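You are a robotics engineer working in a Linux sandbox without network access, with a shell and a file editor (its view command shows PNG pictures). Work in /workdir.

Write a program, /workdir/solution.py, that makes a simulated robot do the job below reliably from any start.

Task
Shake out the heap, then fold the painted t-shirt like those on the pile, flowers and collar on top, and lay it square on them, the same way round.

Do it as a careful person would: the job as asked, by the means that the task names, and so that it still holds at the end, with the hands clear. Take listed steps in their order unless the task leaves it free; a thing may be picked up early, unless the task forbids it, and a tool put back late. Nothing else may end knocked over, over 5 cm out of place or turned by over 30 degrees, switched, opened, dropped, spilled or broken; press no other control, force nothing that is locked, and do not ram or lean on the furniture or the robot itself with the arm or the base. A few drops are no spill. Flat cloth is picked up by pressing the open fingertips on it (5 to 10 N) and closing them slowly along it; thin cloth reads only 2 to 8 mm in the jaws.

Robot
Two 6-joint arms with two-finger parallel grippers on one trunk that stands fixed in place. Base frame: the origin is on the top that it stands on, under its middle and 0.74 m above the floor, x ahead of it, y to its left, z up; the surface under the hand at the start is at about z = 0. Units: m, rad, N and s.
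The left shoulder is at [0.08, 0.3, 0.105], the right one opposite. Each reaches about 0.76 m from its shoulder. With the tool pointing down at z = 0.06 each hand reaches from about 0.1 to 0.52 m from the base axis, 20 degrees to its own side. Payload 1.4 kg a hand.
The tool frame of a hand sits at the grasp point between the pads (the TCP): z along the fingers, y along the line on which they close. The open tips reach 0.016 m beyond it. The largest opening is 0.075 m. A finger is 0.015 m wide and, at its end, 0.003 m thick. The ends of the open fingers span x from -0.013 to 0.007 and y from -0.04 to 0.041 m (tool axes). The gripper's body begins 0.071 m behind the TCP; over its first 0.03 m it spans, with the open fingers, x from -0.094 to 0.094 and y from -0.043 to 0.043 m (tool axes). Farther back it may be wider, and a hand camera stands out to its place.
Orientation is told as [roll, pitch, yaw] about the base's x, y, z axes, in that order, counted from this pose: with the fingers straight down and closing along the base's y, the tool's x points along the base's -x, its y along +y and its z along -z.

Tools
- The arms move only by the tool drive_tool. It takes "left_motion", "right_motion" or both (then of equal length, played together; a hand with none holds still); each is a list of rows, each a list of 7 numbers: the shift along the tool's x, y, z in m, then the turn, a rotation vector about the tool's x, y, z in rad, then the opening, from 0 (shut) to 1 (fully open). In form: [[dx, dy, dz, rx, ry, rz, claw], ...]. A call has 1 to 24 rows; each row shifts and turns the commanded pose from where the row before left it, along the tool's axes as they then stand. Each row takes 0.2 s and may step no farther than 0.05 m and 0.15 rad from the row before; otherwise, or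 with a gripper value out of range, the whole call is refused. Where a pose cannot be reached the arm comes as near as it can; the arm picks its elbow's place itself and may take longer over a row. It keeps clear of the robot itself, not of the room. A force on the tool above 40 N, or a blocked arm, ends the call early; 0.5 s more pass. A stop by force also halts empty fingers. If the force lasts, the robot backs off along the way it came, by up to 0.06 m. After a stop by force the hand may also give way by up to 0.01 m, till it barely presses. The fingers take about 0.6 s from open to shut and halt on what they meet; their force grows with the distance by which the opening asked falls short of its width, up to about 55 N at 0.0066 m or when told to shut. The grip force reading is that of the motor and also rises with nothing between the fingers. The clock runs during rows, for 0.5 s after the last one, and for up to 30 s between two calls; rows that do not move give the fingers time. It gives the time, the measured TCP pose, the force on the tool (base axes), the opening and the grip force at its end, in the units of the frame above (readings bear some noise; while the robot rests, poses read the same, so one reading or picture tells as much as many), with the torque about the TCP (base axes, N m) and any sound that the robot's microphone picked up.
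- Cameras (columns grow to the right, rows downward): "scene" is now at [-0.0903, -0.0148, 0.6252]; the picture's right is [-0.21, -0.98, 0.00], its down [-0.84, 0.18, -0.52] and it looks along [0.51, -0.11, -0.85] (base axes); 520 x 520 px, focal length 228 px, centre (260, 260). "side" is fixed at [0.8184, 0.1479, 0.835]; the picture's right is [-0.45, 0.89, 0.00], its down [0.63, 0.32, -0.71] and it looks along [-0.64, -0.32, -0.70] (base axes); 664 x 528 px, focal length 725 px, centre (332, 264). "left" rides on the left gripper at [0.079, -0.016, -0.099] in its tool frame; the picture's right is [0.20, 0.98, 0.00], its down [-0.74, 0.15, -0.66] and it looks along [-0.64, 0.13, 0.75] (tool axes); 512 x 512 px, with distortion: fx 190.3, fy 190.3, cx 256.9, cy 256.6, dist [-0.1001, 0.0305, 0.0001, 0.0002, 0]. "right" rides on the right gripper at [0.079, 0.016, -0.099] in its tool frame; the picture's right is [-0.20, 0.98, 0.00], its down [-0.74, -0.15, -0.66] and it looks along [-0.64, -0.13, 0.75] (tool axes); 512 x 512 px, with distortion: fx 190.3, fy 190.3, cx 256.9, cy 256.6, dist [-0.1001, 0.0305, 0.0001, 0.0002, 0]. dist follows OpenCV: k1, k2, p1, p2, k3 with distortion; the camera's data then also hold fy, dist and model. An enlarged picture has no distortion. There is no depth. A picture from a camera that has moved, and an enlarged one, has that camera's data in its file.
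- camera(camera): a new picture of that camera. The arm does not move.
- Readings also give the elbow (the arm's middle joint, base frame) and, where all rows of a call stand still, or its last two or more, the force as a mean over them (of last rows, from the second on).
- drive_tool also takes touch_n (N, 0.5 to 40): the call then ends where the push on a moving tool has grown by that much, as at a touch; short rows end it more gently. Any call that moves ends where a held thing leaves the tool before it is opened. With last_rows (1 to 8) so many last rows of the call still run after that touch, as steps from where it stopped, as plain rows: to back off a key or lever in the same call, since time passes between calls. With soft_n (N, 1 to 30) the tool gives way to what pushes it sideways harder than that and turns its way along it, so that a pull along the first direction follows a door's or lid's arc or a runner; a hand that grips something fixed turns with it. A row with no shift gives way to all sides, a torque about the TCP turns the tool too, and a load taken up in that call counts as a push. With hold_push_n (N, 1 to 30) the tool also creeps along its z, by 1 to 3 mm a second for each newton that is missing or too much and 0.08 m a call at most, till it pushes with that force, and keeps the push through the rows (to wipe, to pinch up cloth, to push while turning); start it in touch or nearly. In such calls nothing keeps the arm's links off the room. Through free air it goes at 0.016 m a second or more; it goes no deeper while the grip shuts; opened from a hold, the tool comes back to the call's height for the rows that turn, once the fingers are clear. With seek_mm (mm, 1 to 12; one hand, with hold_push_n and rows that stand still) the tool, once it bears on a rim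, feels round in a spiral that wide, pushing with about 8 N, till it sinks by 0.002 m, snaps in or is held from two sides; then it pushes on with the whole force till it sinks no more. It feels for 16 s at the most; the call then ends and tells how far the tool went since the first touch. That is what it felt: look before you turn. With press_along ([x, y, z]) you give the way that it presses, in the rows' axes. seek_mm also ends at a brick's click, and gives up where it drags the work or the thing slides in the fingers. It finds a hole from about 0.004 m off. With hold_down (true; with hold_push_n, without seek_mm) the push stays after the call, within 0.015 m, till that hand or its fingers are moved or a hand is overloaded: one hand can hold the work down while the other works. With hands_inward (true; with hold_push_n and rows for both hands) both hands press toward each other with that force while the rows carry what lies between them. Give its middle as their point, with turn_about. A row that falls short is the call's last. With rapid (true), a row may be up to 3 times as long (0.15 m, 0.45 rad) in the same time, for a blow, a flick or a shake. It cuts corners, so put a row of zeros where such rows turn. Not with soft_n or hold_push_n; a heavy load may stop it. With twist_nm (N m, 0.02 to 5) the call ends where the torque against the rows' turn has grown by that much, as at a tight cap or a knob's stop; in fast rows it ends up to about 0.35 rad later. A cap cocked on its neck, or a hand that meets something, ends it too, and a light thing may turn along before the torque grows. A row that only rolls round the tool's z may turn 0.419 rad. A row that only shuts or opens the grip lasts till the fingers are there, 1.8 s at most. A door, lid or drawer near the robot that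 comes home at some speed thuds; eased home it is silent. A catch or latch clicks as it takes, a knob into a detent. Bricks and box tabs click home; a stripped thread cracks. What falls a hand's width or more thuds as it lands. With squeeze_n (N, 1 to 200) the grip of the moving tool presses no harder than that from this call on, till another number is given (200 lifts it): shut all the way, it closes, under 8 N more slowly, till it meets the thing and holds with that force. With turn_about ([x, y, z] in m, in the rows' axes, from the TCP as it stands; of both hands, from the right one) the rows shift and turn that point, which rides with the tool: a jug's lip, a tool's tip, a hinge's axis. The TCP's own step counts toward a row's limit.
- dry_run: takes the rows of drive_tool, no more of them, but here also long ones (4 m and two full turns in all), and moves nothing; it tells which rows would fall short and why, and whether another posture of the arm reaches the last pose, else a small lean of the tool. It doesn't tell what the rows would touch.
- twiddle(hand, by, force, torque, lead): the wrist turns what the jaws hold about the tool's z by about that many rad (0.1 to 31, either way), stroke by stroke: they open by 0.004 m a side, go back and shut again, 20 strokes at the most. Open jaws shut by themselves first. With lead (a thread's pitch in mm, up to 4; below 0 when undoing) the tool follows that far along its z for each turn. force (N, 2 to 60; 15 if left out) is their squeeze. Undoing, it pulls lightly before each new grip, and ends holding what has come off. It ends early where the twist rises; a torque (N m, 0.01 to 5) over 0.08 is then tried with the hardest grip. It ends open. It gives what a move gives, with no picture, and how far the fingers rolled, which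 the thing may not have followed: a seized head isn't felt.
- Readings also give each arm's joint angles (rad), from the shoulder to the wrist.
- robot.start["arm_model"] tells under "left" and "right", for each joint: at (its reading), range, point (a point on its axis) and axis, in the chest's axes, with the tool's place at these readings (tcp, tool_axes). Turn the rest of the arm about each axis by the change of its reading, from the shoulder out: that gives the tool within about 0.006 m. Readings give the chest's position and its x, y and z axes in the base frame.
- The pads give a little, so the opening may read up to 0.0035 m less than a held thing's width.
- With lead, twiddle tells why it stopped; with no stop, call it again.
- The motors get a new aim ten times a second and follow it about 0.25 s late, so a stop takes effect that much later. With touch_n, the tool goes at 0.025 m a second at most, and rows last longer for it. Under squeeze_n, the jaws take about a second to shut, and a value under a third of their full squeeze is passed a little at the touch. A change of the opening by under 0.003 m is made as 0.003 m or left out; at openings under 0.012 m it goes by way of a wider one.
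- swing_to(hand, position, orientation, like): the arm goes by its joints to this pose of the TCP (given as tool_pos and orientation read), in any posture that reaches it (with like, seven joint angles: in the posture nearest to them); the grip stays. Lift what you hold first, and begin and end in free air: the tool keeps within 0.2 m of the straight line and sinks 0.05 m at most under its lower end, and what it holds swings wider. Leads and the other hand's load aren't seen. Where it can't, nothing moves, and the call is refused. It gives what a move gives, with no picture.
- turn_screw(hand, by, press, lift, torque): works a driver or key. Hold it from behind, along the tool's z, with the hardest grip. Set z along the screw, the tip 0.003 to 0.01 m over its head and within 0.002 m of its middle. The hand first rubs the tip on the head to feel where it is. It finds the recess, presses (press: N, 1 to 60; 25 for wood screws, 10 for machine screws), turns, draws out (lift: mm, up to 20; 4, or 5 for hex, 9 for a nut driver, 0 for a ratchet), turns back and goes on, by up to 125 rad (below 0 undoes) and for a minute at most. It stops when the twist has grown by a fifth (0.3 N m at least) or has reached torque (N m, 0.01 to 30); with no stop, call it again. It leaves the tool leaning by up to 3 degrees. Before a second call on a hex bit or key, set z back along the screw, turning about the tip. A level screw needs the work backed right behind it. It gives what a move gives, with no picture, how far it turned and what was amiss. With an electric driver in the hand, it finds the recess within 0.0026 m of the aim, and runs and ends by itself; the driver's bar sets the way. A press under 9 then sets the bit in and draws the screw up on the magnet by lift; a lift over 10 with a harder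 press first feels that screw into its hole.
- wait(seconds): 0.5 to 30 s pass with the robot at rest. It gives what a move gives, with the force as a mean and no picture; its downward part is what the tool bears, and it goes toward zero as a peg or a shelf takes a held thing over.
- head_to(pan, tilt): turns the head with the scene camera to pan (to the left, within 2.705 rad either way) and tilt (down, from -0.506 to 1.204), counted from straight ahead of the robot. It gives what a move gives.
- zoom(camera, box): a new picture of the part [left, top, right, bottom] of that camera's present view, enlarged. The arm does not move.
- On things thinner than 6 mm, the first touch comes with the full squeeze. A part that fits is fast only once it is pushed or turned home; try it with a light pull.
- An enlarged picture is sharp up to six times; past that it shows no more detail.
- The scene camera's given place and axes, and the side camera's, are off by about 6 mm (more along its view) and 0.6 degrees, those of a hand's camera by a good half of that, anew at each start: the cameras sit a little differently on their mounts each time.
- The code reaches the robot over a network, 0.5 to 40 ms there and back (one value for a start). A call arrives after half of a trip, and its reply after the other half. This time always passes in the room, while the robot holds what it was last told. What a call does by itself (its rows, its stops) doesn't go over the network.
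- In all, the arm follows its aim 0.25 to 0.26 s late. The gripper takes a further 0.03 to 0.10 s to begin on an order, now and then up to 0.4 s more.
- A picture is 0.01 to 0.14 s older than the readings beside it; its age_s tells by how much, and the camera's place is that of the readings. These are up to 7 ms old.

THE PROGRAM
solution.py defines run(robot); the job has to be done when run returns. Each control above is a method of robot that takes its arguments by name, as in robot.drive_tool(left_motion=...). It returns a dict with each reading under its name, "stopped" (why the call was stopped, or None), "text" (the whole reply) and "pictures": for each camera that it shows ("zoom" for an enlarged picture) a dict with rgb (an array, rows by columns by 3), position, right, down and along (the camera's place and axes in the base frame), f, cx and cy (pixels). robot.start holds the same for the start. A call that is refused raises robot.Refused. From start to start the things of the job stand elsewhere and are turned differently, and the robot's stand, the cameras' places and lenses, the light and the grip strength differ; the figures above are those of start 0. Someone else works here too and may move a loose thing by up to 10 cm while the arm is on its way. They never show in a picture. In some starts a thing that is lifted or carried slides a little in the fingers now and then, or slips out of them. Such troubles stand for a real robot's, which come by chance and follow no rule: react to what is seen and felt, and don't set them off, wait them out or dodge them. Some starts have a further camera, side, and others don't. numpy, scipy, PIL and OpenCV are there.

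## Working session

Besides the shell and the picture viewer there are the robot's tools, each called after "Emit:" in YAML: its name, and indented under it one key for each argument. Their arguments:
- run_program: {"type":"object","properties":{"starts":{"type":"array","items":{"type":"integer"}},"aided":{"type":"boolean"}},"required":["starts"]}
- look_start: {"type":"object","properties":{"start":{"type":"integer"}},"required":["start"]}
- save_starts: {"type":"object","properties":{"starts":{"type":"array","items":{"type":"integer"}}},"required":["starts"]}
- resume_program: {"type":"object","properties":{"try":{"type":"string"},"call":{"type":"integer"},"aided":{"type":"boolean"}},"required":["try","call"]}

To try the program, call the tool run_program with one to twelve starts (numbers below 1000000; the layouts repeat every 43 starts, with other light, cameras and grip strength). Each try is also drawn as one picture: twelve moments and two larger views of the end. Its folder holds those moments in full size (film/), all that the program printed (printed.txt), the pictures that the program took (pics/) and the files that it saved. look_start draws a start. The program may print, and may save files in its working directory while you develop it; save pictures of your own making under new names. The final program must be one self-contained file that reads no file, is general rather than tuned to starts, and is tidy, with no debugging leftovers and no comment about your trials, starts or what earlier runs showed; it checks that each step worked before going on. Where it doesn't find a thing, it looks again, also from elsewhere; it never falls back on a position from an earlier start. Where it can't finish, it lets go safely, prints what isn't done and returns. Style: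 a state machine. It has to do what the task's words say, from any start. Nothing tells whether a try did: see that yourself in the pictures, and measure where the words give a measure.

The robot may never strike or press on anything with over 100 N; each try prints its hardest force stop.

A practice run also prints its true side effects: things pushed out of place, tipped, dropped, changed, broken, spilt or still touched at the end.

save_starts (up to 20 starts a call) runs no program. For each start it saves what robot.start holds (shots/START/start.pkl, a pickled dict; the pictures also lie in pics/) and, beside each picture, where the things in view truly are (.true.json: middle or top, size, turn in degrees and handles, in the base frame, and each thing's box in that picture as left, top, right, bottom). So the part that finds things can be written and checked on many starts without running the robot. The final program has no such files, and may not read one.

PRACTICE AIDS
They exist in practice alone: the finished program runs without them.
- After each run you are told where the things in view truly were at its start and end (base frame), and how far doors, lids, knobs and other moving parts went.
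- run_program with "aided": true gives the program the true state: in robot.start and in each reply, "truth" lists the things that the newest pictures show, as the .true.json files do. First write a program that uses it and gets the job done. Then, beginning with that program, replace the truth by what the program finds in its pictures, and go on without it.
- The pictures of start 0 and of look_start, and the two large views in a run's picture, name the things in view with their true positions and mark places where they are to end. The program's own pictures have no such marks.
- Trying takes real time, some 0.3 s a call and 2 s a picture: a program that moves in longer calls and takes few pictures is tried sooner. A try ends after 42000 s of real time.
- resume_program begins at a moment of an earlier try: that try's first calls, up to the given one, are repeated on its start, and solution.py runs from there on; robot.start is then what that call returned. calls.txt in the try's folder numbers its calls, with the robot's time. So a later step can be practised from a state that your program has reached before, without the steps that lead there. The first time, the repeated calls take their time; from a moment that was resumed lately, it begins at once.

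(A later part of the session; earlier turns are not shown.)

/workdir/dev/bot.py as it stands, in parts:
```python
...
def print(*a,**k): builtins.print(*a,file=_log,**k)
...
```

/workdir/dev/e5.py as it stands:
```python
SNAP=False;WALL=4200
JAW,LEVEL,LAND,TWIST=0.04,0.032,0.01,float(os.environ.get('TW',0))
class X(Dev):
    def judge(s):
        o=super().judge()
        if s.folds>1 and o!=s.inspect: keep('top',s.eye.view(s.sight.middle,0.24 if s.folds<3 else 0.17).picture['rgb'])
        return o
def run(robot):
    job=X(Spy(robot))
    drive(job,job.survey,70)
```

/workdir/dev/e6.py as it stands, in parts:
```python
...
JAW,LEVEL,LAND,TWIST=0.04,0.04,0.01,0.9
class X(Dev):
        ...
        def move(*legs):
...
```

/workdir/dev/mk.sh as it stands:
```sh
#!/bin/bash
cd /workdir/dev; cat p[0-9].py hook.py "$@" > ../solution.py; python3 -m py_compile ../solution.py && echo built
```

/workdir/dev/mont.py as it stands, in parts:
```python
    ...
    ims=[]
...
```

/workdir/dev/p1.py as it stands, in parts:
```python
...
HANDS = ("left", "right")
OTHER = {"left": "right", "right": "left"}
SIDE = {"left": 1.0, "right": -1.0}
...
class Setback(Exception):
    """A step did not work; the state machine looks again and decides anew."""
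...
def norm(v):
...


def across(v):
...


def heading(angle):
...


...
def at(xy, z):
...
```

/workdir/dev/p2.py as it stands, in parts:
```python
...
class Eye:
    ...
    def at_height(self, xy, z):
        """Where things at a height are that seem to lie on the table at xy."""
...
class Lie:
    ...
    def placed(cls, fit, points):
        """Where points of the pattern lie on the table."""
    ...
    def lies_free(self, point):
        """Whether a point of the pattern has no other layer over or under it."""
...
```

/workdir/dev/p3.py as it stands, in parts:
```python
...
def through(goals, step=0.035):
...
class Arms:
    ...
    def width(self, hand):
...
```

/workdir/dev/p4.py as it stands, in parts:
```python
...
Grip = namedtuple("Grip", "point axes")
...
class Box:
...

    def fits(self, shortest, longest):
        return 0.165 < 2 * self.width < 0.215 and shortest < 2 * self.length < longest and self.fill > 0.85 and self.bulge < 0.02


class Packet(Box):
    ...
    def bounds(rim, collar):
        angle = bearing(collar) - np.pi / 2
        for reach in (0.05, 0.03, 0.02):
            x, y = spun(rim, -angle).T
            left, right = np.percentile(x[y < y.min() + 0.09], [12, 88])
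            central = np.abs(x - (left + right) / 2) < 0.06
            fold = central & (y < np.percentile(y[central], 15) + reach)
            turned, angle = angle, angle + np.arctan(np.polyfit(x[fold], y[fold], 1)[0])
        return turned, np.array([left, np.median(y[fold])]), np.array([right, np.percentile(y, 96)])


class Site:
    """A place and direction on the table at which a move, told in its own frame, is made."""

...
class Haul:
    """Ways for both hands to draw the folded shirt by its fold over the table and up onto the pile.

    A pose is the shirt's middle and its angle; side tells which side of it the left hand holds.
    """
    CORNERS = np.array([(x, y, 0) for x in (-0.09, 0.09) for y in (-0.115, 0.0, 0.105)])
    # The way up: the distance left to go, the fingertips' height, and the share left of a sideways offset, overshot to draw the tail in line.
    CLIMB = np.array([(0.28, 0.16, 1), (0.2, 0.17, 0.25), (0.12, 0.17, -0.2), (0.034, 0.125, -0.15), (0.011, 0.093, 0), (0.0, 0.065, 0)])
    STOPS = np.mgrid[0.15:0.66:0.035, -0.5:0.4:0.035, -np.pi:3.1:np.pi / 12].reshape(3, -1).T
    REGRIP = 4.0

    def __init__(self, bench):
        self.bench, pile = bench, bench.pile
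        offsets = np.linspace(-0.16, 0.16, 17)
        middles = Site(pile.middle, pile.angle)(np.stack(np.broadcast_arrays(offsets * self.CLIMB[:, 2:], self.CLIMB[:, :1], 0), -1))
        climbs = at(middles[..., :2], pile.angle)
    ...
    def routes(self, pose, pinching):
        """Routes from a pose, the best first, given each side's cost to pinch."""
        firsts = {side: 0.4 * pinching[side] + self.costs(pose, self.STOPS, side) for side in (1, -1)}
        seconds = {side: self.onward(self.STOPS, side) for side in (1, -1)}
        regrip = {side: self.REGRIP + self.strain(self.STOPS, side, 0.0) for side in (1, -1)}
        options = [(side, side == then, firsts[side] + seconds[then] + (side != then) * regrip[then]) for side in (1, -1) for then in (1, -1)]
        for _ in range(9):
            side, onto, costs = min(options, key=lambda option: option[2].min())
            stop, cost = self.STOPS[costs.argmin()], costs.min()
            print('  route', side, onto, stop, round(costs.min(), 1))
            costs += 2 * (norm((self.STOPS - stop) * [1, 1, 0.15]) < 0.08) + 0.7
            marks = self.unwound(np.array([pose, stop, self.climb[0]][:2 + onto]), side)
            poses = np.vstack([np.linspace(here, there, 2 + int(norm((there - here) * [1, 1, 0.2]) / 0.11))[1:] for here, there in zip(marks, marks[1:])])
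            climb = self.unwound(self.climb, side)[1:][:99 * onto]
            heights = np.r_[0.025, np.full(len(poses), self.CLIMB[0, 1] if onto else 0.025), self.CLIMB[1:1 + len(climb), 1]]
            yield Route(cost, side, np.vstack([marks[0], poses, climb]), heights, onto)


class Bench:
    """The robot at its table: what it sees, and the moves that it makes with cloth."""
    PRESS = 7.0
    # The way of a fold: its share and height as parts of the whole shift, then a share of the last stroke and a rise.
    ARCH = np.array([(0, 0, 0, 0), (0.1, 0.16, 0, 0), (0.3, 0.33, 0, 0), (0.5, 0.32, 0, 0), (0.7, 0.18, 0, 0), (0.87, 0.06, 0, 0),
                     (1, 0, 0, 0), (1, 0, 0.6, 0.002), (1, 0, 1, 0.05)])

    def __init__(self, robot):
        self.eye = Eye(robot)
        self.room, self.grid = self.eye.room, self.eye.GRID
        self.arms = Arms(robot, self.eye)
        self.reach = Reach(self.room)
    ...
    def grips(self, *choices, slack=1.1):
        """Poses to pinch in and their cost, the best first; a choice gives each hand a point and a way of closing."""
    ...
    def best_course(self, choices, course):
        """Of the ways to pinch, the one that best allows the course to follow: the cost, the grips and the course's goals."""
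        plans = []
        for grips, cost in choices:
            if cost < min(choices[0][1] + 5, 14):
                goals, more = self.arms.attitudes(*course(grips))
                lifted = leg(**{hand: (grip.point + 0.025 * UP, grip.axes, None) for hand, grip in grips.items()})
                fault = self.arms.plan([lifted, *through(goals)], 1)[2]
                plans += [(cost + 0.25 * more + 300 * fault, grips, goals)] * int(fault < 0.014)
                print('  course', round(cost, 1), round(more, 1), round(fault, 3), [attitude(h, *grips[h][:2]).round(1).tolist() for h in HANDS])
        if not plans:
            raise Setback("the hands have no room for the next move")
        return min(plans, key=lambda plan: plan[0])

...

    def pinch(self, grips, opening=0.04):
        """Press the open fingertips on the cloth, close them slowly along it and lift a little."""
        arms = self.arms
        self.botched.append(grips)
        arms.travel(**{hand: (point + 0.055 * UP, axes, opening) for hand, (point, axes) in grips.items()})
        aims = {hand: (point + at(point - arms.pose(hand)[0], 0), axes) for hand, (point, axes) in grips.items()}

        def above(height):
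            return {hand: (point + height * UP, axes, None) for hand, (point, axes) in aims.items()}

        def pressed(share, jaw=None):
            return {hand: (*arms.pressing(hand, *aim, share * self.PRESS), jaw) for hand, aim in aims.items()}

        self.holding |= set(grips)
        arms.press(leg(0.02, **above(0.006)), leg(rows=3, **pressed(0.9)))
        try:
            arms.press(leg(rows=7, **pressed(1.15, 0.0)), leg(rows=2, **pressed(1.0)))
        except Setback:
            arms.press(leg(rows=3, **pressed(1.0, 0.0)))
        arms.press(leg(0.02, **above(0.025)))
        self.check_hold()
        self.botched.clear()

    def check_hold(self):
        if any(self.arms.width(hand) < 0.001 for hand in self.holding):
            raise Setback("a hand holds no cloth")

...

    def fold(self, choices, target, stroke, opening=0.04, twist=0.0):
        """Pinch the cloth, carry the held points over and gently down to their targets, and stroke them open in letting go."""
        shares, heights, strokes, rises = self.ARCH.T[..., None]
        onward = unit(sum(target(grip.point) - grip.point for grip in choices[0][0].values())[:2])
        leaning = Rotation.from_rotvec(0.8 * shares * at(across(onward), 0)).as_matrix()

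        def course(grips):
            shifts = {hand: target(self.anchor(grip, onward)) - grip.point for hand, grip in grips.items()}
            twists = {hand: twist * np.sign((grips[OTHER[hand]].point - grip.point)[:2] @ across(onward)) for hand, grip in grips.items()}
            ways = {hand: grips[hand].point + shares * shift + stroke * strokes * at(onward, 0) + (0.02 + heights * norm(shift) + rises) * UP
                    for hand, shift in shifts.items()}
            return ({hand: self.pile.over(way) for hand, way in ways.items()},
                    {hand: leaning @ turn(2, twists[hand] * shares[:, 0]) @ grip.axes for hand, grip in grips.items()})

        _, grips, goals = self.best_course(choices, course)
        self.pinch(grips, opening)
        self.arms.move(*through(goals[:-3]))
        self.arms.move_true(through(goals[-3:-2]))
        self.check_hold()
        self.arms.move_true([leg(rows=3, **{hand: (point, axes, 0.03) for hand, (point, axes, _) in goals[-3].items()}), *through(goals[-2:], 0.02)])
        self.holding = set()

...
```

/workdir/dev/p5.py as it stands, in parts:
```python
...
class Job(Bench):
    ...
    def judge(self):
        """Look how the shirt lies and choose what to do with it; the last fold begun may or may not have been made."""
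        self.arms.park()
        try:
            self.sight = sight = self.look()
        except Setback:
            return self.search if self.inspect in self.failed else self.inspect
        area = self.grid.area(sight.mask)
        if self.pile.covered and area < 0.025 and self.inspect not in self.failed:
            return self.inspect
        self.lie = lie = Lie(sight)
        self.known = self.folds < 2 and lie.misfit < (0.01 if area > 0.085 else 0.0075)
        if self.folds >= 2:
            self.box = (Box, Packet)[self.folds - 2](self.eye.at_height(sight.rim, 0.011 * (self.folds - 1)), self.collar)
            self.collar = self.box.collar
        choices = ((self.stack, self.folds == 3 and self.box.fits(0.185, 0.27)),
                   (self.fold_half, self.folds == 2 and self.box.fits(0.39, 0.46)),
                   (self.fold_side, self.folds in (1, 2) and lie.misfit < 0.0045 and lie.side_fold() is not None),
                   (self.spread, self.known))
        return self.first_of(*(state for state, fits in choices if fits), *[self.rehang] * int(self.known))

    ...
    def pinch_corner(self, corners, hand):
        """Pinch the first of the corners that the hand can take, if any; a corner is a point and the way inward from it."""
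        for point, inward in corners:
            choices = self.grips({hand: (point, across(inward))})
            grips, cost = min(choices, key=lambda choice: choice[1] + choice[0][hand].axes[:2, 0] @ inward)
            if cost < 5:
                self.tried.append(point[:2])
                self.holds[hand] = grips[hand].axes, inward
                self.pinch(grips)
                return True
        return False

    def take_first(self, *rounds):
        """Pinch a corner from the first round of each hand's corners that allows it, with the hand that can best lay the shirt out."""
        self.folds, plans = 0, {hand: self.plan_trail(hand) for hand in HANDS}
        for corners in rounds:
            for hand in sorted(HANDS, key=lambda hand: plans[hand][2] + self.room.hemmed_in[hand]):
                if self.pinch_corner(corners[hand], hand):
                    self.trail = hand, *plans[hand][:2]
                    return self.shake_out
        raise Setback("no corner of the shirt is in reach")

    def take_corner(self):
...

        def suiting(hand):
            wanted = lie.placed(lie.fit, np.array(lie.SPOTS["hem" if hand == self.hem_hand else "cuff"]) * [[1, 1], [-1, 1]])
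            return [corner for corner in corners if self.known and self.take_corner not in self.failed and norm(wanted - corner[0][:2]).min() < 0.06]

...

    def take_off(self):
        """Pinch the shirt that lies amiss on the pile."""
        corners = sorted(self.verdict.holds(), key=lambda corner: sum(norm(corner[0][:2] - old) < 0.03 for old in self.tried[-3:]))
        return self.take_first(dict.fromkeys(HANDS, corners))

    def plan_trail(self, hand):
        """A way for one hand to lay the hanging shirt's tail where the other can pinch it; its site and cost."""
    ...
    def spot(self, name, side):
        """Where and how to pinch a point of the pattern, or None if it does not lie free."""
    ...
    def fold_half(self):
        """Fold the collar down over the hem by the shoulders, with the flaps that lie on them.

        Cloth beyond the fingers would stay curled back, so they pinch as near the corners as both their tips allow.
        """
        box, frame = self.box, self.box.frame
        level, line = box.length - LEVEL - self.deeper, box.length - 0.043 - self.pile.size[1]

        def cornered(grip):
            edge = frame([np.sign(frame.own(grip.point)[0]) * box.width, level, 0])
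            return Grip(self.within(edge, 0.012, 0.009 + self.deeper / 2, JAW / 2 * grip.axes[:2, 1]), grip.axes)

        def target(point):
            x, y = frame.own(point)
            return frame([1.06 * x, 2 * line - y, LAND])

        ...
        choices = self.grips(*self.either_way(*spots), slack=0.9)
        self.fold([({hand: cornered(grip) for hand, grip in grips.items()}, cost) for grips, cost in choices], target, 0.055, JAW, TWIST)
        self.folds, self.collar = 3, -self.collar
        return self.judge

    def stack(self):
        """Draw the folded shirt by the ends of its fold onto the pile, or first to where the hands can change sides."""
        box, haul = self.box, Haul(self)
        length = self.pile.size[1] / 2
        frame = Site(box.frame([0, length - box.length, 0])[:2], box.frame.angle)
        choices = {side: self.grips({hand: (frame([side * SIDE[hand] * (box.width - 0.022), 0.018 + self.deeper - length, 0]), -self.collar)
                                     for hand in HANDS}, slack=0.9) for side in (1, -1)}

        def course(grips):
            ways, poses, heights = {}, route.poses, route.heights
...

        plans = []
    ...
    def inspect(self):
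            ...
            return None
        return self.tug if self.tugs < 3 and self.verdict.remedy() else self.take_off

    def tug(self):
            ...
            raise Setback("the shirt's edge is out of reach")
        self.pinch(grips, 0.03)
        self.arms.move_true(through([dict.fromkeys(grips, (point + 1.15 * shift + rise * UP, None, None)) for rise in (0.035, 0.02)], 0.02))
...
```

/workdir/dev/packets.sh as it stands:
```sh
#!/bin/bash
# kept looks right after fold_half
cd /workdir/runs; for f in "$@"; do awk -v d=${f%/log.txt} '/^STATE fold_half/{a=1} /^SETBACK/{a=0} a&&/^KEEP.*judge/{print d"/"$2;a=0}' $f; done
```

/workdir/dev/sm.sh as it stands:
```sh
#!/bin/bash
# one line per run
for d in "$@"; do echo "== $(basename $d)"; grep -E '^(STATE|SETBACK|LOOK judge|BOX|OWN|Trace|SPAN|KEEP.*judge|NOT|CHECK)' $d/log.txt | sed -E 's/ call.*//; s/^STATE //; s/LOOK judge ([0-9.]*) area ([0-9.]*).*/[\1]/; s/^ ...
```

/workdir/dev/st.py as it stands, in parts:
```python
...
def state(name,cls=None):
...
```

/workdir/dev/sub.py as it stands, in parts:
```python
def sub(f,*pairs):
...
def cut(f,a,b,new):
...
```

```bash
cd /workdir/dev && python3 - <<'E'
from sub import *
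sub('p4.py','(0.28, 0.16, 1), (0.2, 0.17, 0.25), (0.12, 0.17, -0.2)','(0.28, 0.135, 1), (0.2, 0.16, 0.25), (0.12, 0.16, -0.2)')
sub('p5.py','''        choices = {side: self.grips({hand: (frame([side * SIDE[hand] * (box.width - 0.022), 0.018 + self.deeper - length, 0]), -self.collar)
                                     for hand in HANDS}, slack=0.9) for side in (1, -1)}

''','''        scoop = Rotation.from_rotvec(-0.18 * at(across(self.collar), 0)).as_matrix()

        def scooping(side):
            spots = {hand: (frame([side * SIDE[hand] * (box.width - 0.022), 0.011 + self.deeper - length, 0]), -self.collar) for hand in HANDS}
            return [({hand: Grip(point, scoop @ axes) for hand, (point, axes) in grips.items()}, cost) for grips, cost in self.grips(spots, slack=0.8)]

''','''        plans = []
        for route in haul''','''        plans, choices = [], {side: scooping(side) for side in (1, -1)}
        for route in haul''','''        """Draw the folded shirt by the ends of its fold onto the pile, or first to where the hands can change sides."""''','''        """Draw the folded shirt by the ends of its fold onto the pile, or first to where the hands can change sides.

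        The hands lean so that the outer fingers reach the table beside the fold and take all its layers.
        """''')
E
./mk.sh e3.py e6.py; cd ../runs; L=$(../dev/packets.sh 08[89]*/log.txt 09*/log.txt); cd ../dev; python3 t64.py $L
```

```text
built
088_start9/k008_judge cost 2.8 tries 1 tail [-1, -8, -18] end [[-0.081, -0.104], [0.088, -0.092]]
089_start0/k010_judge cost 6.1 tries 1 tail [43, 109, 139] end [[0.092, -0.107], [-0.071, -0.102]]
089_start12/k007_judge cost 5.8 tries 1 tail [25, 61, 76] end [[-0.063, -0.101], [0.075, -0.098]]
089_start14/k014_judge cost 3.9 tries 1 tail [25, 43, 48] end [[-0.071, -0.104], [0.084, -0.096]]
089_start18/k010_judge cost 8.1 tries 2 tail [26, 58, 65] end [[0.088, -0.103], [-0.067, -0.1]]
089_start19/k011_judge cost 7.3 tries 1 tail [42, 101, 115] end [[0.082, -0.106], [-0.069, -0.101]]
089_start21/k016_judge cost 5.0 tries 1 tail [18, 31, 35] end [[-0.06, -0.104], [0.077, -0.094]]
089_start23/k009_judge cost 2.7 tries 1 tail [23, 44, 41] end [[0.084, -0.103], [-0.073, -0.1]]
089_start3/k014_judge cost 1.3 tries 1 tail [-133, -147, -154] end [[0.029, 0.175], [0.143, 0.258]]
091_start1/k010_judge cost 7.0 tries 1 tail [49, 114, 85] end [[0.078, -0.107], [-0.068, -0.104]]
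091_start16/k010_judge cost 9.0 tries 2 tail [50, 118, 122] end [[0.079, -0.107], [-0.066, -0.104]]
091_start9/k009_judge cost 3.7 tries 1 tail [1, -1, -8] end [[-0.07, -0.103], [0.076, -0.092]]
092_start1/k002_judge cost 4.5 tries 1 tail [46, 104, 95] end [[0.083, -0.106], [-0.074, -0.103]]
093_start9/k002_judge cost 5.6 tries 1 tail [1, 0, -6] end [[-0.07, -0.103], [0.076, -0.098]]
094_start1/k002_judge cost 4.8 tries 1 tail [43, 89, 76] end [[0.083, -0.109], [-0.073, -0.1]]
095_start1/k002_judge cost 4.0 tries 1 tail [42, 83, 73] end [[0.083, -0.107], [-0.073, -0.1]]
```

Emit:
resume_program:
  try: "091_start9"
  call: 139
  aided: true

```text
start 9: the program ran to its end; ended at 294 s after 39 calls; force stops 0; side effects: none; picture: runs/096_start9/film.png
truly, at the start (base frame, m): painted t-shirt middle [0.186, 0.112, 0.027], its own corners (two of the hem, then the upper outer ends) [[0.179, 0.104, 0.001], [0.234, 0.123, 0.001], [0.273, 0.135, 0.002], [0.099, 0.084, 0.001]], the middle of its top edge [0.289, 0.08, 0.003], 24% lying open; folded blue t-shirt middle [0.496, 0.227, 0.031], turned 166.0 degrees; folded blue t-shirt middle [0.5, 0.221, 0.01], turned 164.0 degrees
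truly, at the end (base frame, m): painted t-shirt middle [0.491, 0.218, 0.051], its own corners (two of the hem, then the upper outer ends) [[0.522, 0.176, 0.057], [0.405, 0.217, 0.059], [0.439, 0.146, 0.055], [0.532, 0.158, 0.042]], the middle of its top edge [0.5, 0.094, 0.007], 34% lying open; folded blue t-shirt middle [0.496, 0.228, 0.031], turned 166.0 degrees; folded blue t-shirt middle [0.5, 0.221, 0.01], turned 164.0 degrees
```

```bash
cd /workdir/dev; ./sm.sh ../runs/096_*; python3 t65.py stack 096; R=../runs/096_start9; grep PINCH $R/log.txt; python3 z.py 4 450 $R/k*top.jpg $R/k*carry.jpg $R/k*inspect.jpg $R/k*relief.jpg
```

```text
== 096_start9
[5.6] k1@140 BOX [ 0.258 -0.032] 27.0 [0.182 0.423 0.947 0.001] fold_half [] k2@150 BOX [ 0.374 -0.234] -143.0 [0.179 0.237 0.84  0.007] stack inspect OWN corners [[101, -87, 48], [74, 158, 36], [-123, 119, 30], [-80, -106, 56]] neck [-36, 129, 7] hem,cuffs [[-38, 44, 57], [86, 33, 59], [35, 93, 55], [-52, 59, 42]] top 0.078 est [3, 4, 0] CHECK flanks [[-102.0, 89.0], [-93.0, 100.0]] off [ 9. 19. 11. -6.] bulge [17. 20. 10.  5.] [ 1.   0.9  1.2 -0.   0.7  1.4] REDO 
096_start9 18/43 18/39 18/27 18/24 ['0.005', '0.002'] [[101, -87, 48], [74, 158, 36], [-123, 119, 30], [-80, -106, 56]] neck [-36, 129, 7] hem
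PINCH {'left': (array([0.248, 0.154]), array([-0.01,  0.31, -1.55])), 'right': (array([0.128, 0.088]), array([ 0.  , -0.  ,  0.31]))}
PINCH {'left': (array([ 0.363, -0.108]), array([0.42, 0.2 , 0.67])), 'right': (array([ 0.255, -0.189]), array([ 0.01,  0.49, -1.52]))}
```

View /workdir/dev/m.png

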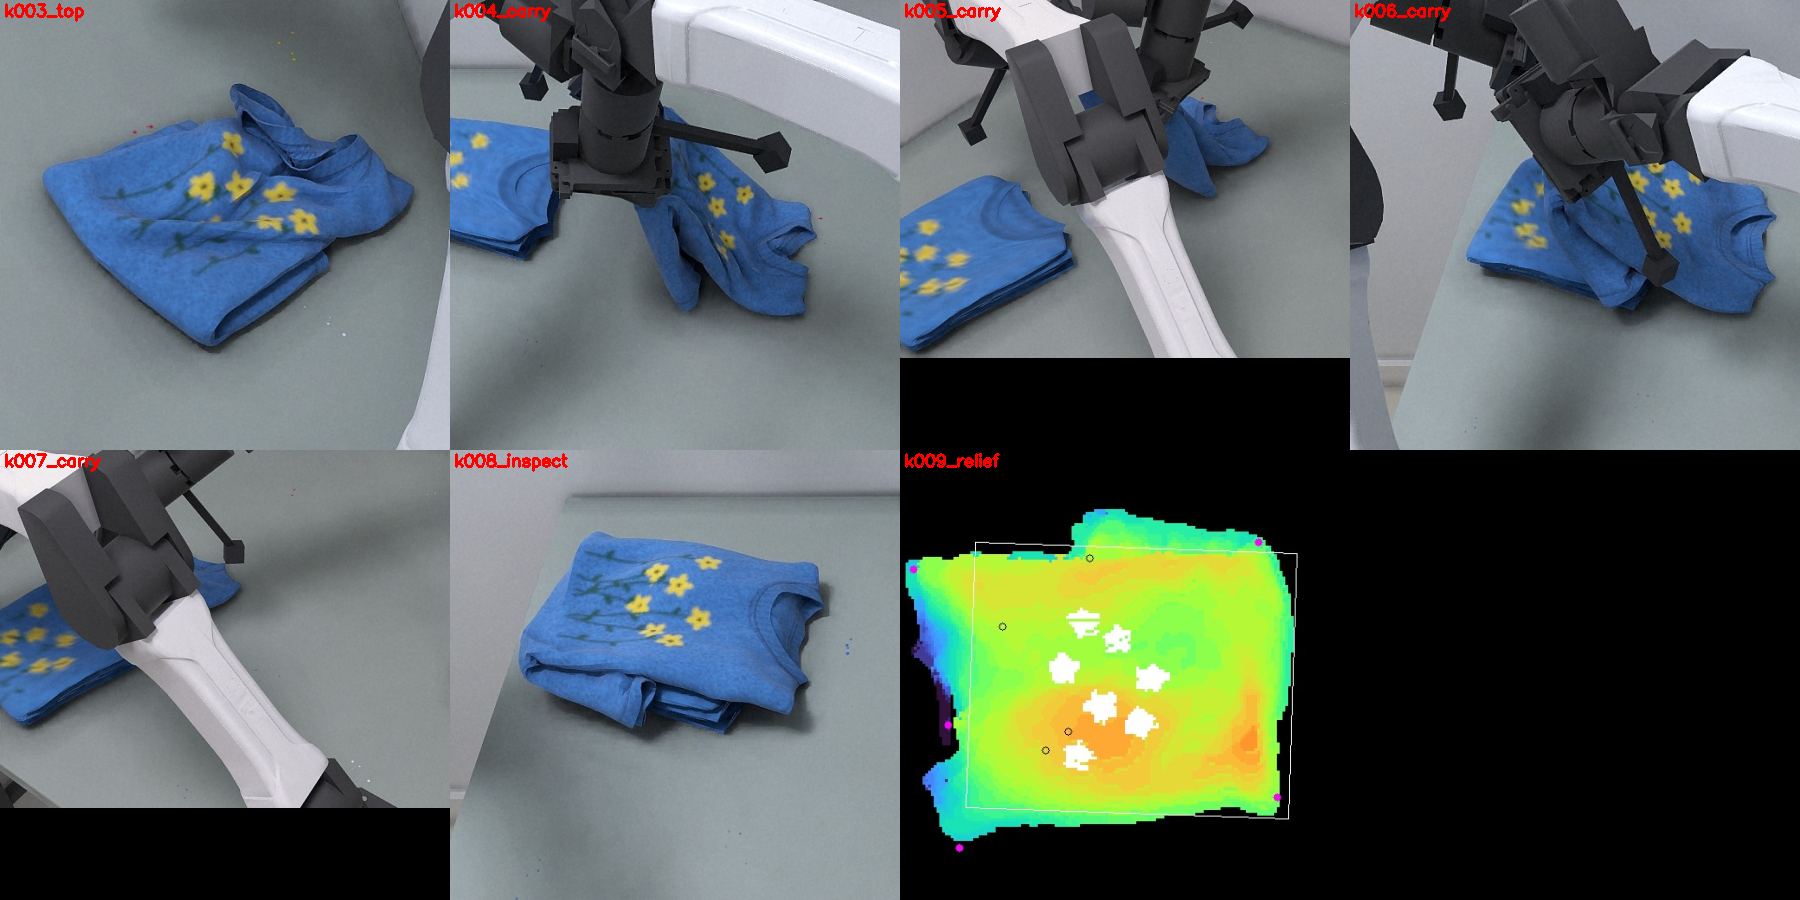

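```bash
cd /workdir/dev && python3 - <<'E'
from sub import *
sub('p4.py','(0.28, 0.135, 1), (0.2, 0.16, 0.25), (0.12, 0.16, -0.2), (0.034, 0.125, -0.15)','(0.28, 0.1, 1), (0.2, 0.115, 0.25), (0.12, 0.135, -0.2), (0.034, 0.125, -0.15)',
'''np.full(len(poses), self.CLIMB[0, 1] if onto else 0.025)''','''np.full(len(poses), self.CLIMB[0, 1] if onto else 0.025)''',
'''    def fits(self, shortest, longest):
        return 0.165 < 2 * self.width < 0.215 and shortest < 2 * self.length < longest and self.fill > 0.85 and self.bulge < 0.02
''','''    def fits(self):
        return 0.165 < 2 * self.width < 0.21 and 0.39 < 2 * self.length < 0.46 and self.fill > 0.85 and self.bulge < 0.02
''','''np.array([right, np.percentile(y, 96)])
''','''np.array([right, np.percentile(y, 96)])

    def fits(self):
        return 0.16 < 2 * self.width < 0.215 and 0.19 < 2 * self.length < 0.275 and self.fill > 0.75 and self.bulge < 0.035
''','''    def pinch(self, grips, opening=0.04):
        """Press the open fingertips on the cloth, close them slowly along it and lift a little."""''','''    def pinch(self, grips, least=0.001):
        """Press the open fingertips on the cloth, close them slowly along it, lift a little and check how much they hold."""''','axes, opening) for hand','axes, self.JAW) for hand','''        self.check_hold()
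        self.botched.clear()

    def check_hold(self):
        if any(self.arms.width(hand) < 0.001 for hand in self.holding):
            raise Setback("a hand holds no cloth")''','''        self.check_hold(least)
        self.botched.clear()

    def check_hold(self, least=0.001):
        if any(self.arms.width(hand) < least for hand in self.holding):
            raise Setback("a hand holds too little cloth")''','    PRESS = 7.0\n','    PRESS, JAW = 7.0, 0.04\n','stroke, opening=0.04, twist=0.0)','stroke, twist=0.0)','self.pinch(grips, opening)','self.pinch(grips)',
'''        """Pinch the cloth, carry the held points over and gently down to their targets, and stroke them open in letting go."""''','''        """Pinch the cloth, carry the held points over and down to their targets, twisted outward, and stroke them open in letting go."""''')
sub('p5.py','self.box.fits(0.185, 0.27)','self.box.fits()','self.box.fits(0.39, 0.46)','self.box.fits()','-0.18 * at(across','-0.06 * at(across','0.011 + self.deeper - length','0.019 + self.deeper / 2 - length',
'box.length - LEVEL - self.deeper, box.length - 0.043','box.length - 0.04 - self.deeper, box.length - 0.038','self.deeper / 2, JAW / 2','self.deeper / 2, self.JAW / 2','2 * line - y, LAND]','2 * line - y, 0.01]','0.055, JAW, TWIST)','0.055, 0.9)',
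'''        self.pinch(grips)
        self.arms.move(*through(goals[:-3]))''','''        self.pinch(grips, 0.001 if self.failed.count(self.stack) > 1 else 0.003)
        self.arms.move(*through(goals[:-3]))''','self.pinch(grips, 0.03)','self.pinch(grips)','self.tugs < 3','self.tugs < 1',
'The hands lean so that the outer fingers reach the table beside the fold and take all its layers.','The hands lean a little, so that the lower layers do not slip away under their outer fingers.')
cut('p5.py','        def suiting(hand):','    def take_off','''        def free(name):
            spots = [spot for spot in np.array(lie.SPOTS[name]) * [[1, 1], [-1, 1]] if self.known and self.take_corner not in self.failed and lie.lies_free(spot)]
            return [corner for corner in corners if any(norm(lie.placed(lie.fit, spot[None])[0] - corner[0][:2]) < 0.06 for spot in spots)]

        corners = [(at(self.eye.at_height(point, 0.015) + (0.025 + self.deeper) * inward, 0), inward) for point, inward, _ in sorted(sight.corners, key=rank)]
        return self.take_first((free("hem"), [self.hem_hand]), (free("cuff"), [OTHER[self.hem_hand]]), (free("hem") + corners, HANDS),
                               ([(at(sight.middle, 0), heading(0.0))], HANDS))

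''')
sub('p5.py','''        """Pinch a corner from the first round of each hand's corners that allows it, with the hand that can best lay the shirt out."""''','''        """Pinch a corner in the first round of corners and hands that allows it, with the hand that can best lay the shirt out."""''','''        for corners in rounds:
            for hand in sorted(HANDS, key''','''        for corners, hands in rounds:
            for hand in sorted(hands, key''','self.pinch_corner(corners[hand], hand)','self.pinch_corner(corners, hand)','self.take_first(dict.fromkeys(HANDS, corners))','self.take_first((corners, HANDS))')
E
sed -i '/^JAW,LEVEL/d' e5.py e6.py; ./mk.sh e3.py e6.py
cat > t66.py <<'E'
"""why spread is refused"""
from st import *
S.print=lambda *a,**k:None
for n in sys.argv[1:]:
    j=state(n);j.state='judge';j.judge();H=j.hem_hand;out=[]
    for side in(1,-1):
        sp=j.spot('hem',side),j.spot('shoulder',side)
        o=[None if s is None else s[0][:2].round(2).tolist() for s in sp]
        if all(sp): o+=[round(j.grips({H:sp[0],OTHER[H]:sp[1]})[0][1],1),round(j.grips({H:sp[0]})[0][1],1)]
        out.append(o)
    print(n,out,[round(j.plan_trail(h)[2],1) for h in HANDS])
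E
cd ../runs; L=$(for f in 089*/log.txt 091*/log.txt; do awk -v d=${f%/log.txt} '/^KEEP.*judge/{k=$2} /^STATE rehang/{print d"/"k}' $f; done); cd ../dev; python3 t66.py $L; python3 z.py 7 270 $(for l in $L; do echo ../runs/$l.jpg; done)
```

```text
built
089_start0/k015_judge [[None, None], [[0.2, 0.16], None]] [np.float64(0.0), np.float64(0.0)]
089_start11/k003_judge [[[0.51, 0.07], None], [[0.29, 0.24], None]] [np.float64(0.0), np.float64(0.0)]
089_start11/k005_judge [[None, [0.32, 0.2]], [None, None]] [np.float64(0.0), np.float64(0.0)]
089_start11/k007_judge [[None, [0.4, 0.09]], [None, [0.14, 0.11]]] [np.float64(0.0), np.float64(0.0)]
089_start11/k009_judge [[None, None], [[0.1, 0.06], None]] [np.float64(0.0), np.float64(0.0)]
089_start11/k010_judge [[[0.12, 0.06], None], [None, None]] [np.float64(0.0), np.float64(0.0)]
089_start11/k011_judge [[None, [0.48, 0.29]], [[0.12, 0.05], None]] [np.float64(0.0), np.float64(0.0)]
089_start12/k014_judge [[None, [0.44, 0.05]], [None, [0.18, 0.1]]] [np.float64(0.0), np.float64(0.1)]
089_start12/k018_judge [[None, None], [None, None]] [np.float64(0.0), np.float64(0.1)]
089_start14/k009_judge [[[0.31, 0.16], None], [[0.44, -0.1], None]] [np.float64(0.0), np.float64(0.1)]
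089_start19/k005_judge [[[0.33, 0.16], None], [[0.5, -0.08], None]] [np.float64(0.0), np.float64(0.0)]
089_start19/k016_judge [[[0.1, 0.12], None], [[0.32, 0.13], [0.38, -0.22], np.float64(64.0), np.float64(0.4)]] [np.float64(0.0), np.float64(0.0)]
089_start21/k005_judge [[[0.27, 0.14], [0.34, -0.22], np.float64(69.7), np.float64(0.3)], [None, [0.43, -0.05]]] [np.float64(0.0), np.float64(0.0)]
089_start21/k006_judge [[None, [0.47, 0.07]], [None, [0.22, 0.18]]] [np.float64(0.0), np.float64(0.0)]
089_start21/k008_judge [[[0.3, 0.2], None], [[0.52, 0.01], None]] [np.float64(0.0), np.float64(0.0)]
089_start23/k003_judge [[[0.46, -0.09], None], [[0.32, 0.14], None]] [np.float64(0.0), np.float64(0.0)]
089_start23/k014_judge [[None, [0.32, -0.23]], [[0.09, 0.15], [0.38, 0.02], np.float64(20.3), np.float64(10.1)]] [np.float64(0.0), np.float64(0.0)]
089_start3/k005_judge [[[0.27, 0.14], None], [[0.53, 0.01], None]] [np.float64(0.0), np.float64(0.1)]
089_start3/k006_judge [[[0.27, 0.14], None], [[0.53, 0.01], None]] [np.float64(0.0), np.float64(0.1)]
089_start3/k007_judge [[[0.27, 0.14], None], [[0.53, 0.01], None]] [np.float64(0.0), np.float64(0.1)]
089_start4/k007_judge [[[0.35, 0.23], None], [[0.45, -0.05], None]] [np.float64(0.0), np.float64(0.1)]
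089_start4/k011_judge [[None, [0.57, -0.24]], [[0.11, -0.19], [0.41, -0.02], np.float64(42.5), np.float64(42.3)]] [np.float64(0.0), np.float64(0.1)]
089_start4/k013_judge [[None, [0.54, -0.25]], [[0.1, -0.16], [0.38, -0.03], np.float64(11.4), np.float64(11.2)]] [np.float64(0.0), np.float64(0.1)]
091_start13/k003_judge [[None, [0.41, -0.16]], [None, [0.43, 0.11]]] [np.float64(0.0), np.float64(0.0)]
091_start13/k005_judge [[None, [0.17, 0.07]], [[0.48, -0.21], None]] [np.float64(0.0), np.float64(0.0)]
091_start16/k003_judge [[None, [0.28, 0.16]], [None, None]] [np.float64(0.0), np.float64(0.0)]
091_start16/k005_judge [[[0.36, -0.25], None], [None, None]] [np.float64(0.0), np.float64(0.0)]
091_start17/k003_judge [[None, None], [[0.31, -0.22], None]] [np.float64(0.0), np.float64(0.0)]
091_start20/k010_judge [[None, [0.32, -0.22]], [[0.07, 0.08], [0.39, 0.01], np.float64(2.9), np.float64(1.0)]] [np.float64(0.0), np.float64(0.0)]
091_start22/k003_judge [[[0.22, 0.05], None], [[0.49, -0.03], None]] [np.float64(0.0), np.float64(0.0)]
091_start22/k005_judge [[[0.25, 0.07], None], [[0.5, -0.04], None]] [np.float64(0.0), np.float64(0.0)]
091_start5/k003_judge [[None, None], [[0.19, 0.22], None]] [np.float64(0.0), np.float64(0.1)]
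091_start7/k003_judge [[[0.28, 0.18], None], [[0.44, -0.05], None]] [np.float64(0.0), np.float64(0.1)]
091_start7/k005_judge [[None, [0.33, 0.17]], [None, [0.15, 0.17]]] [np.float64(0.0), np.float64(0.1)]
091_start9/k003_judge [[[0.42, -0.07], None], [[0.31, 0.17], None]] [np.float64(0.0), np.float64(0.1)]
```

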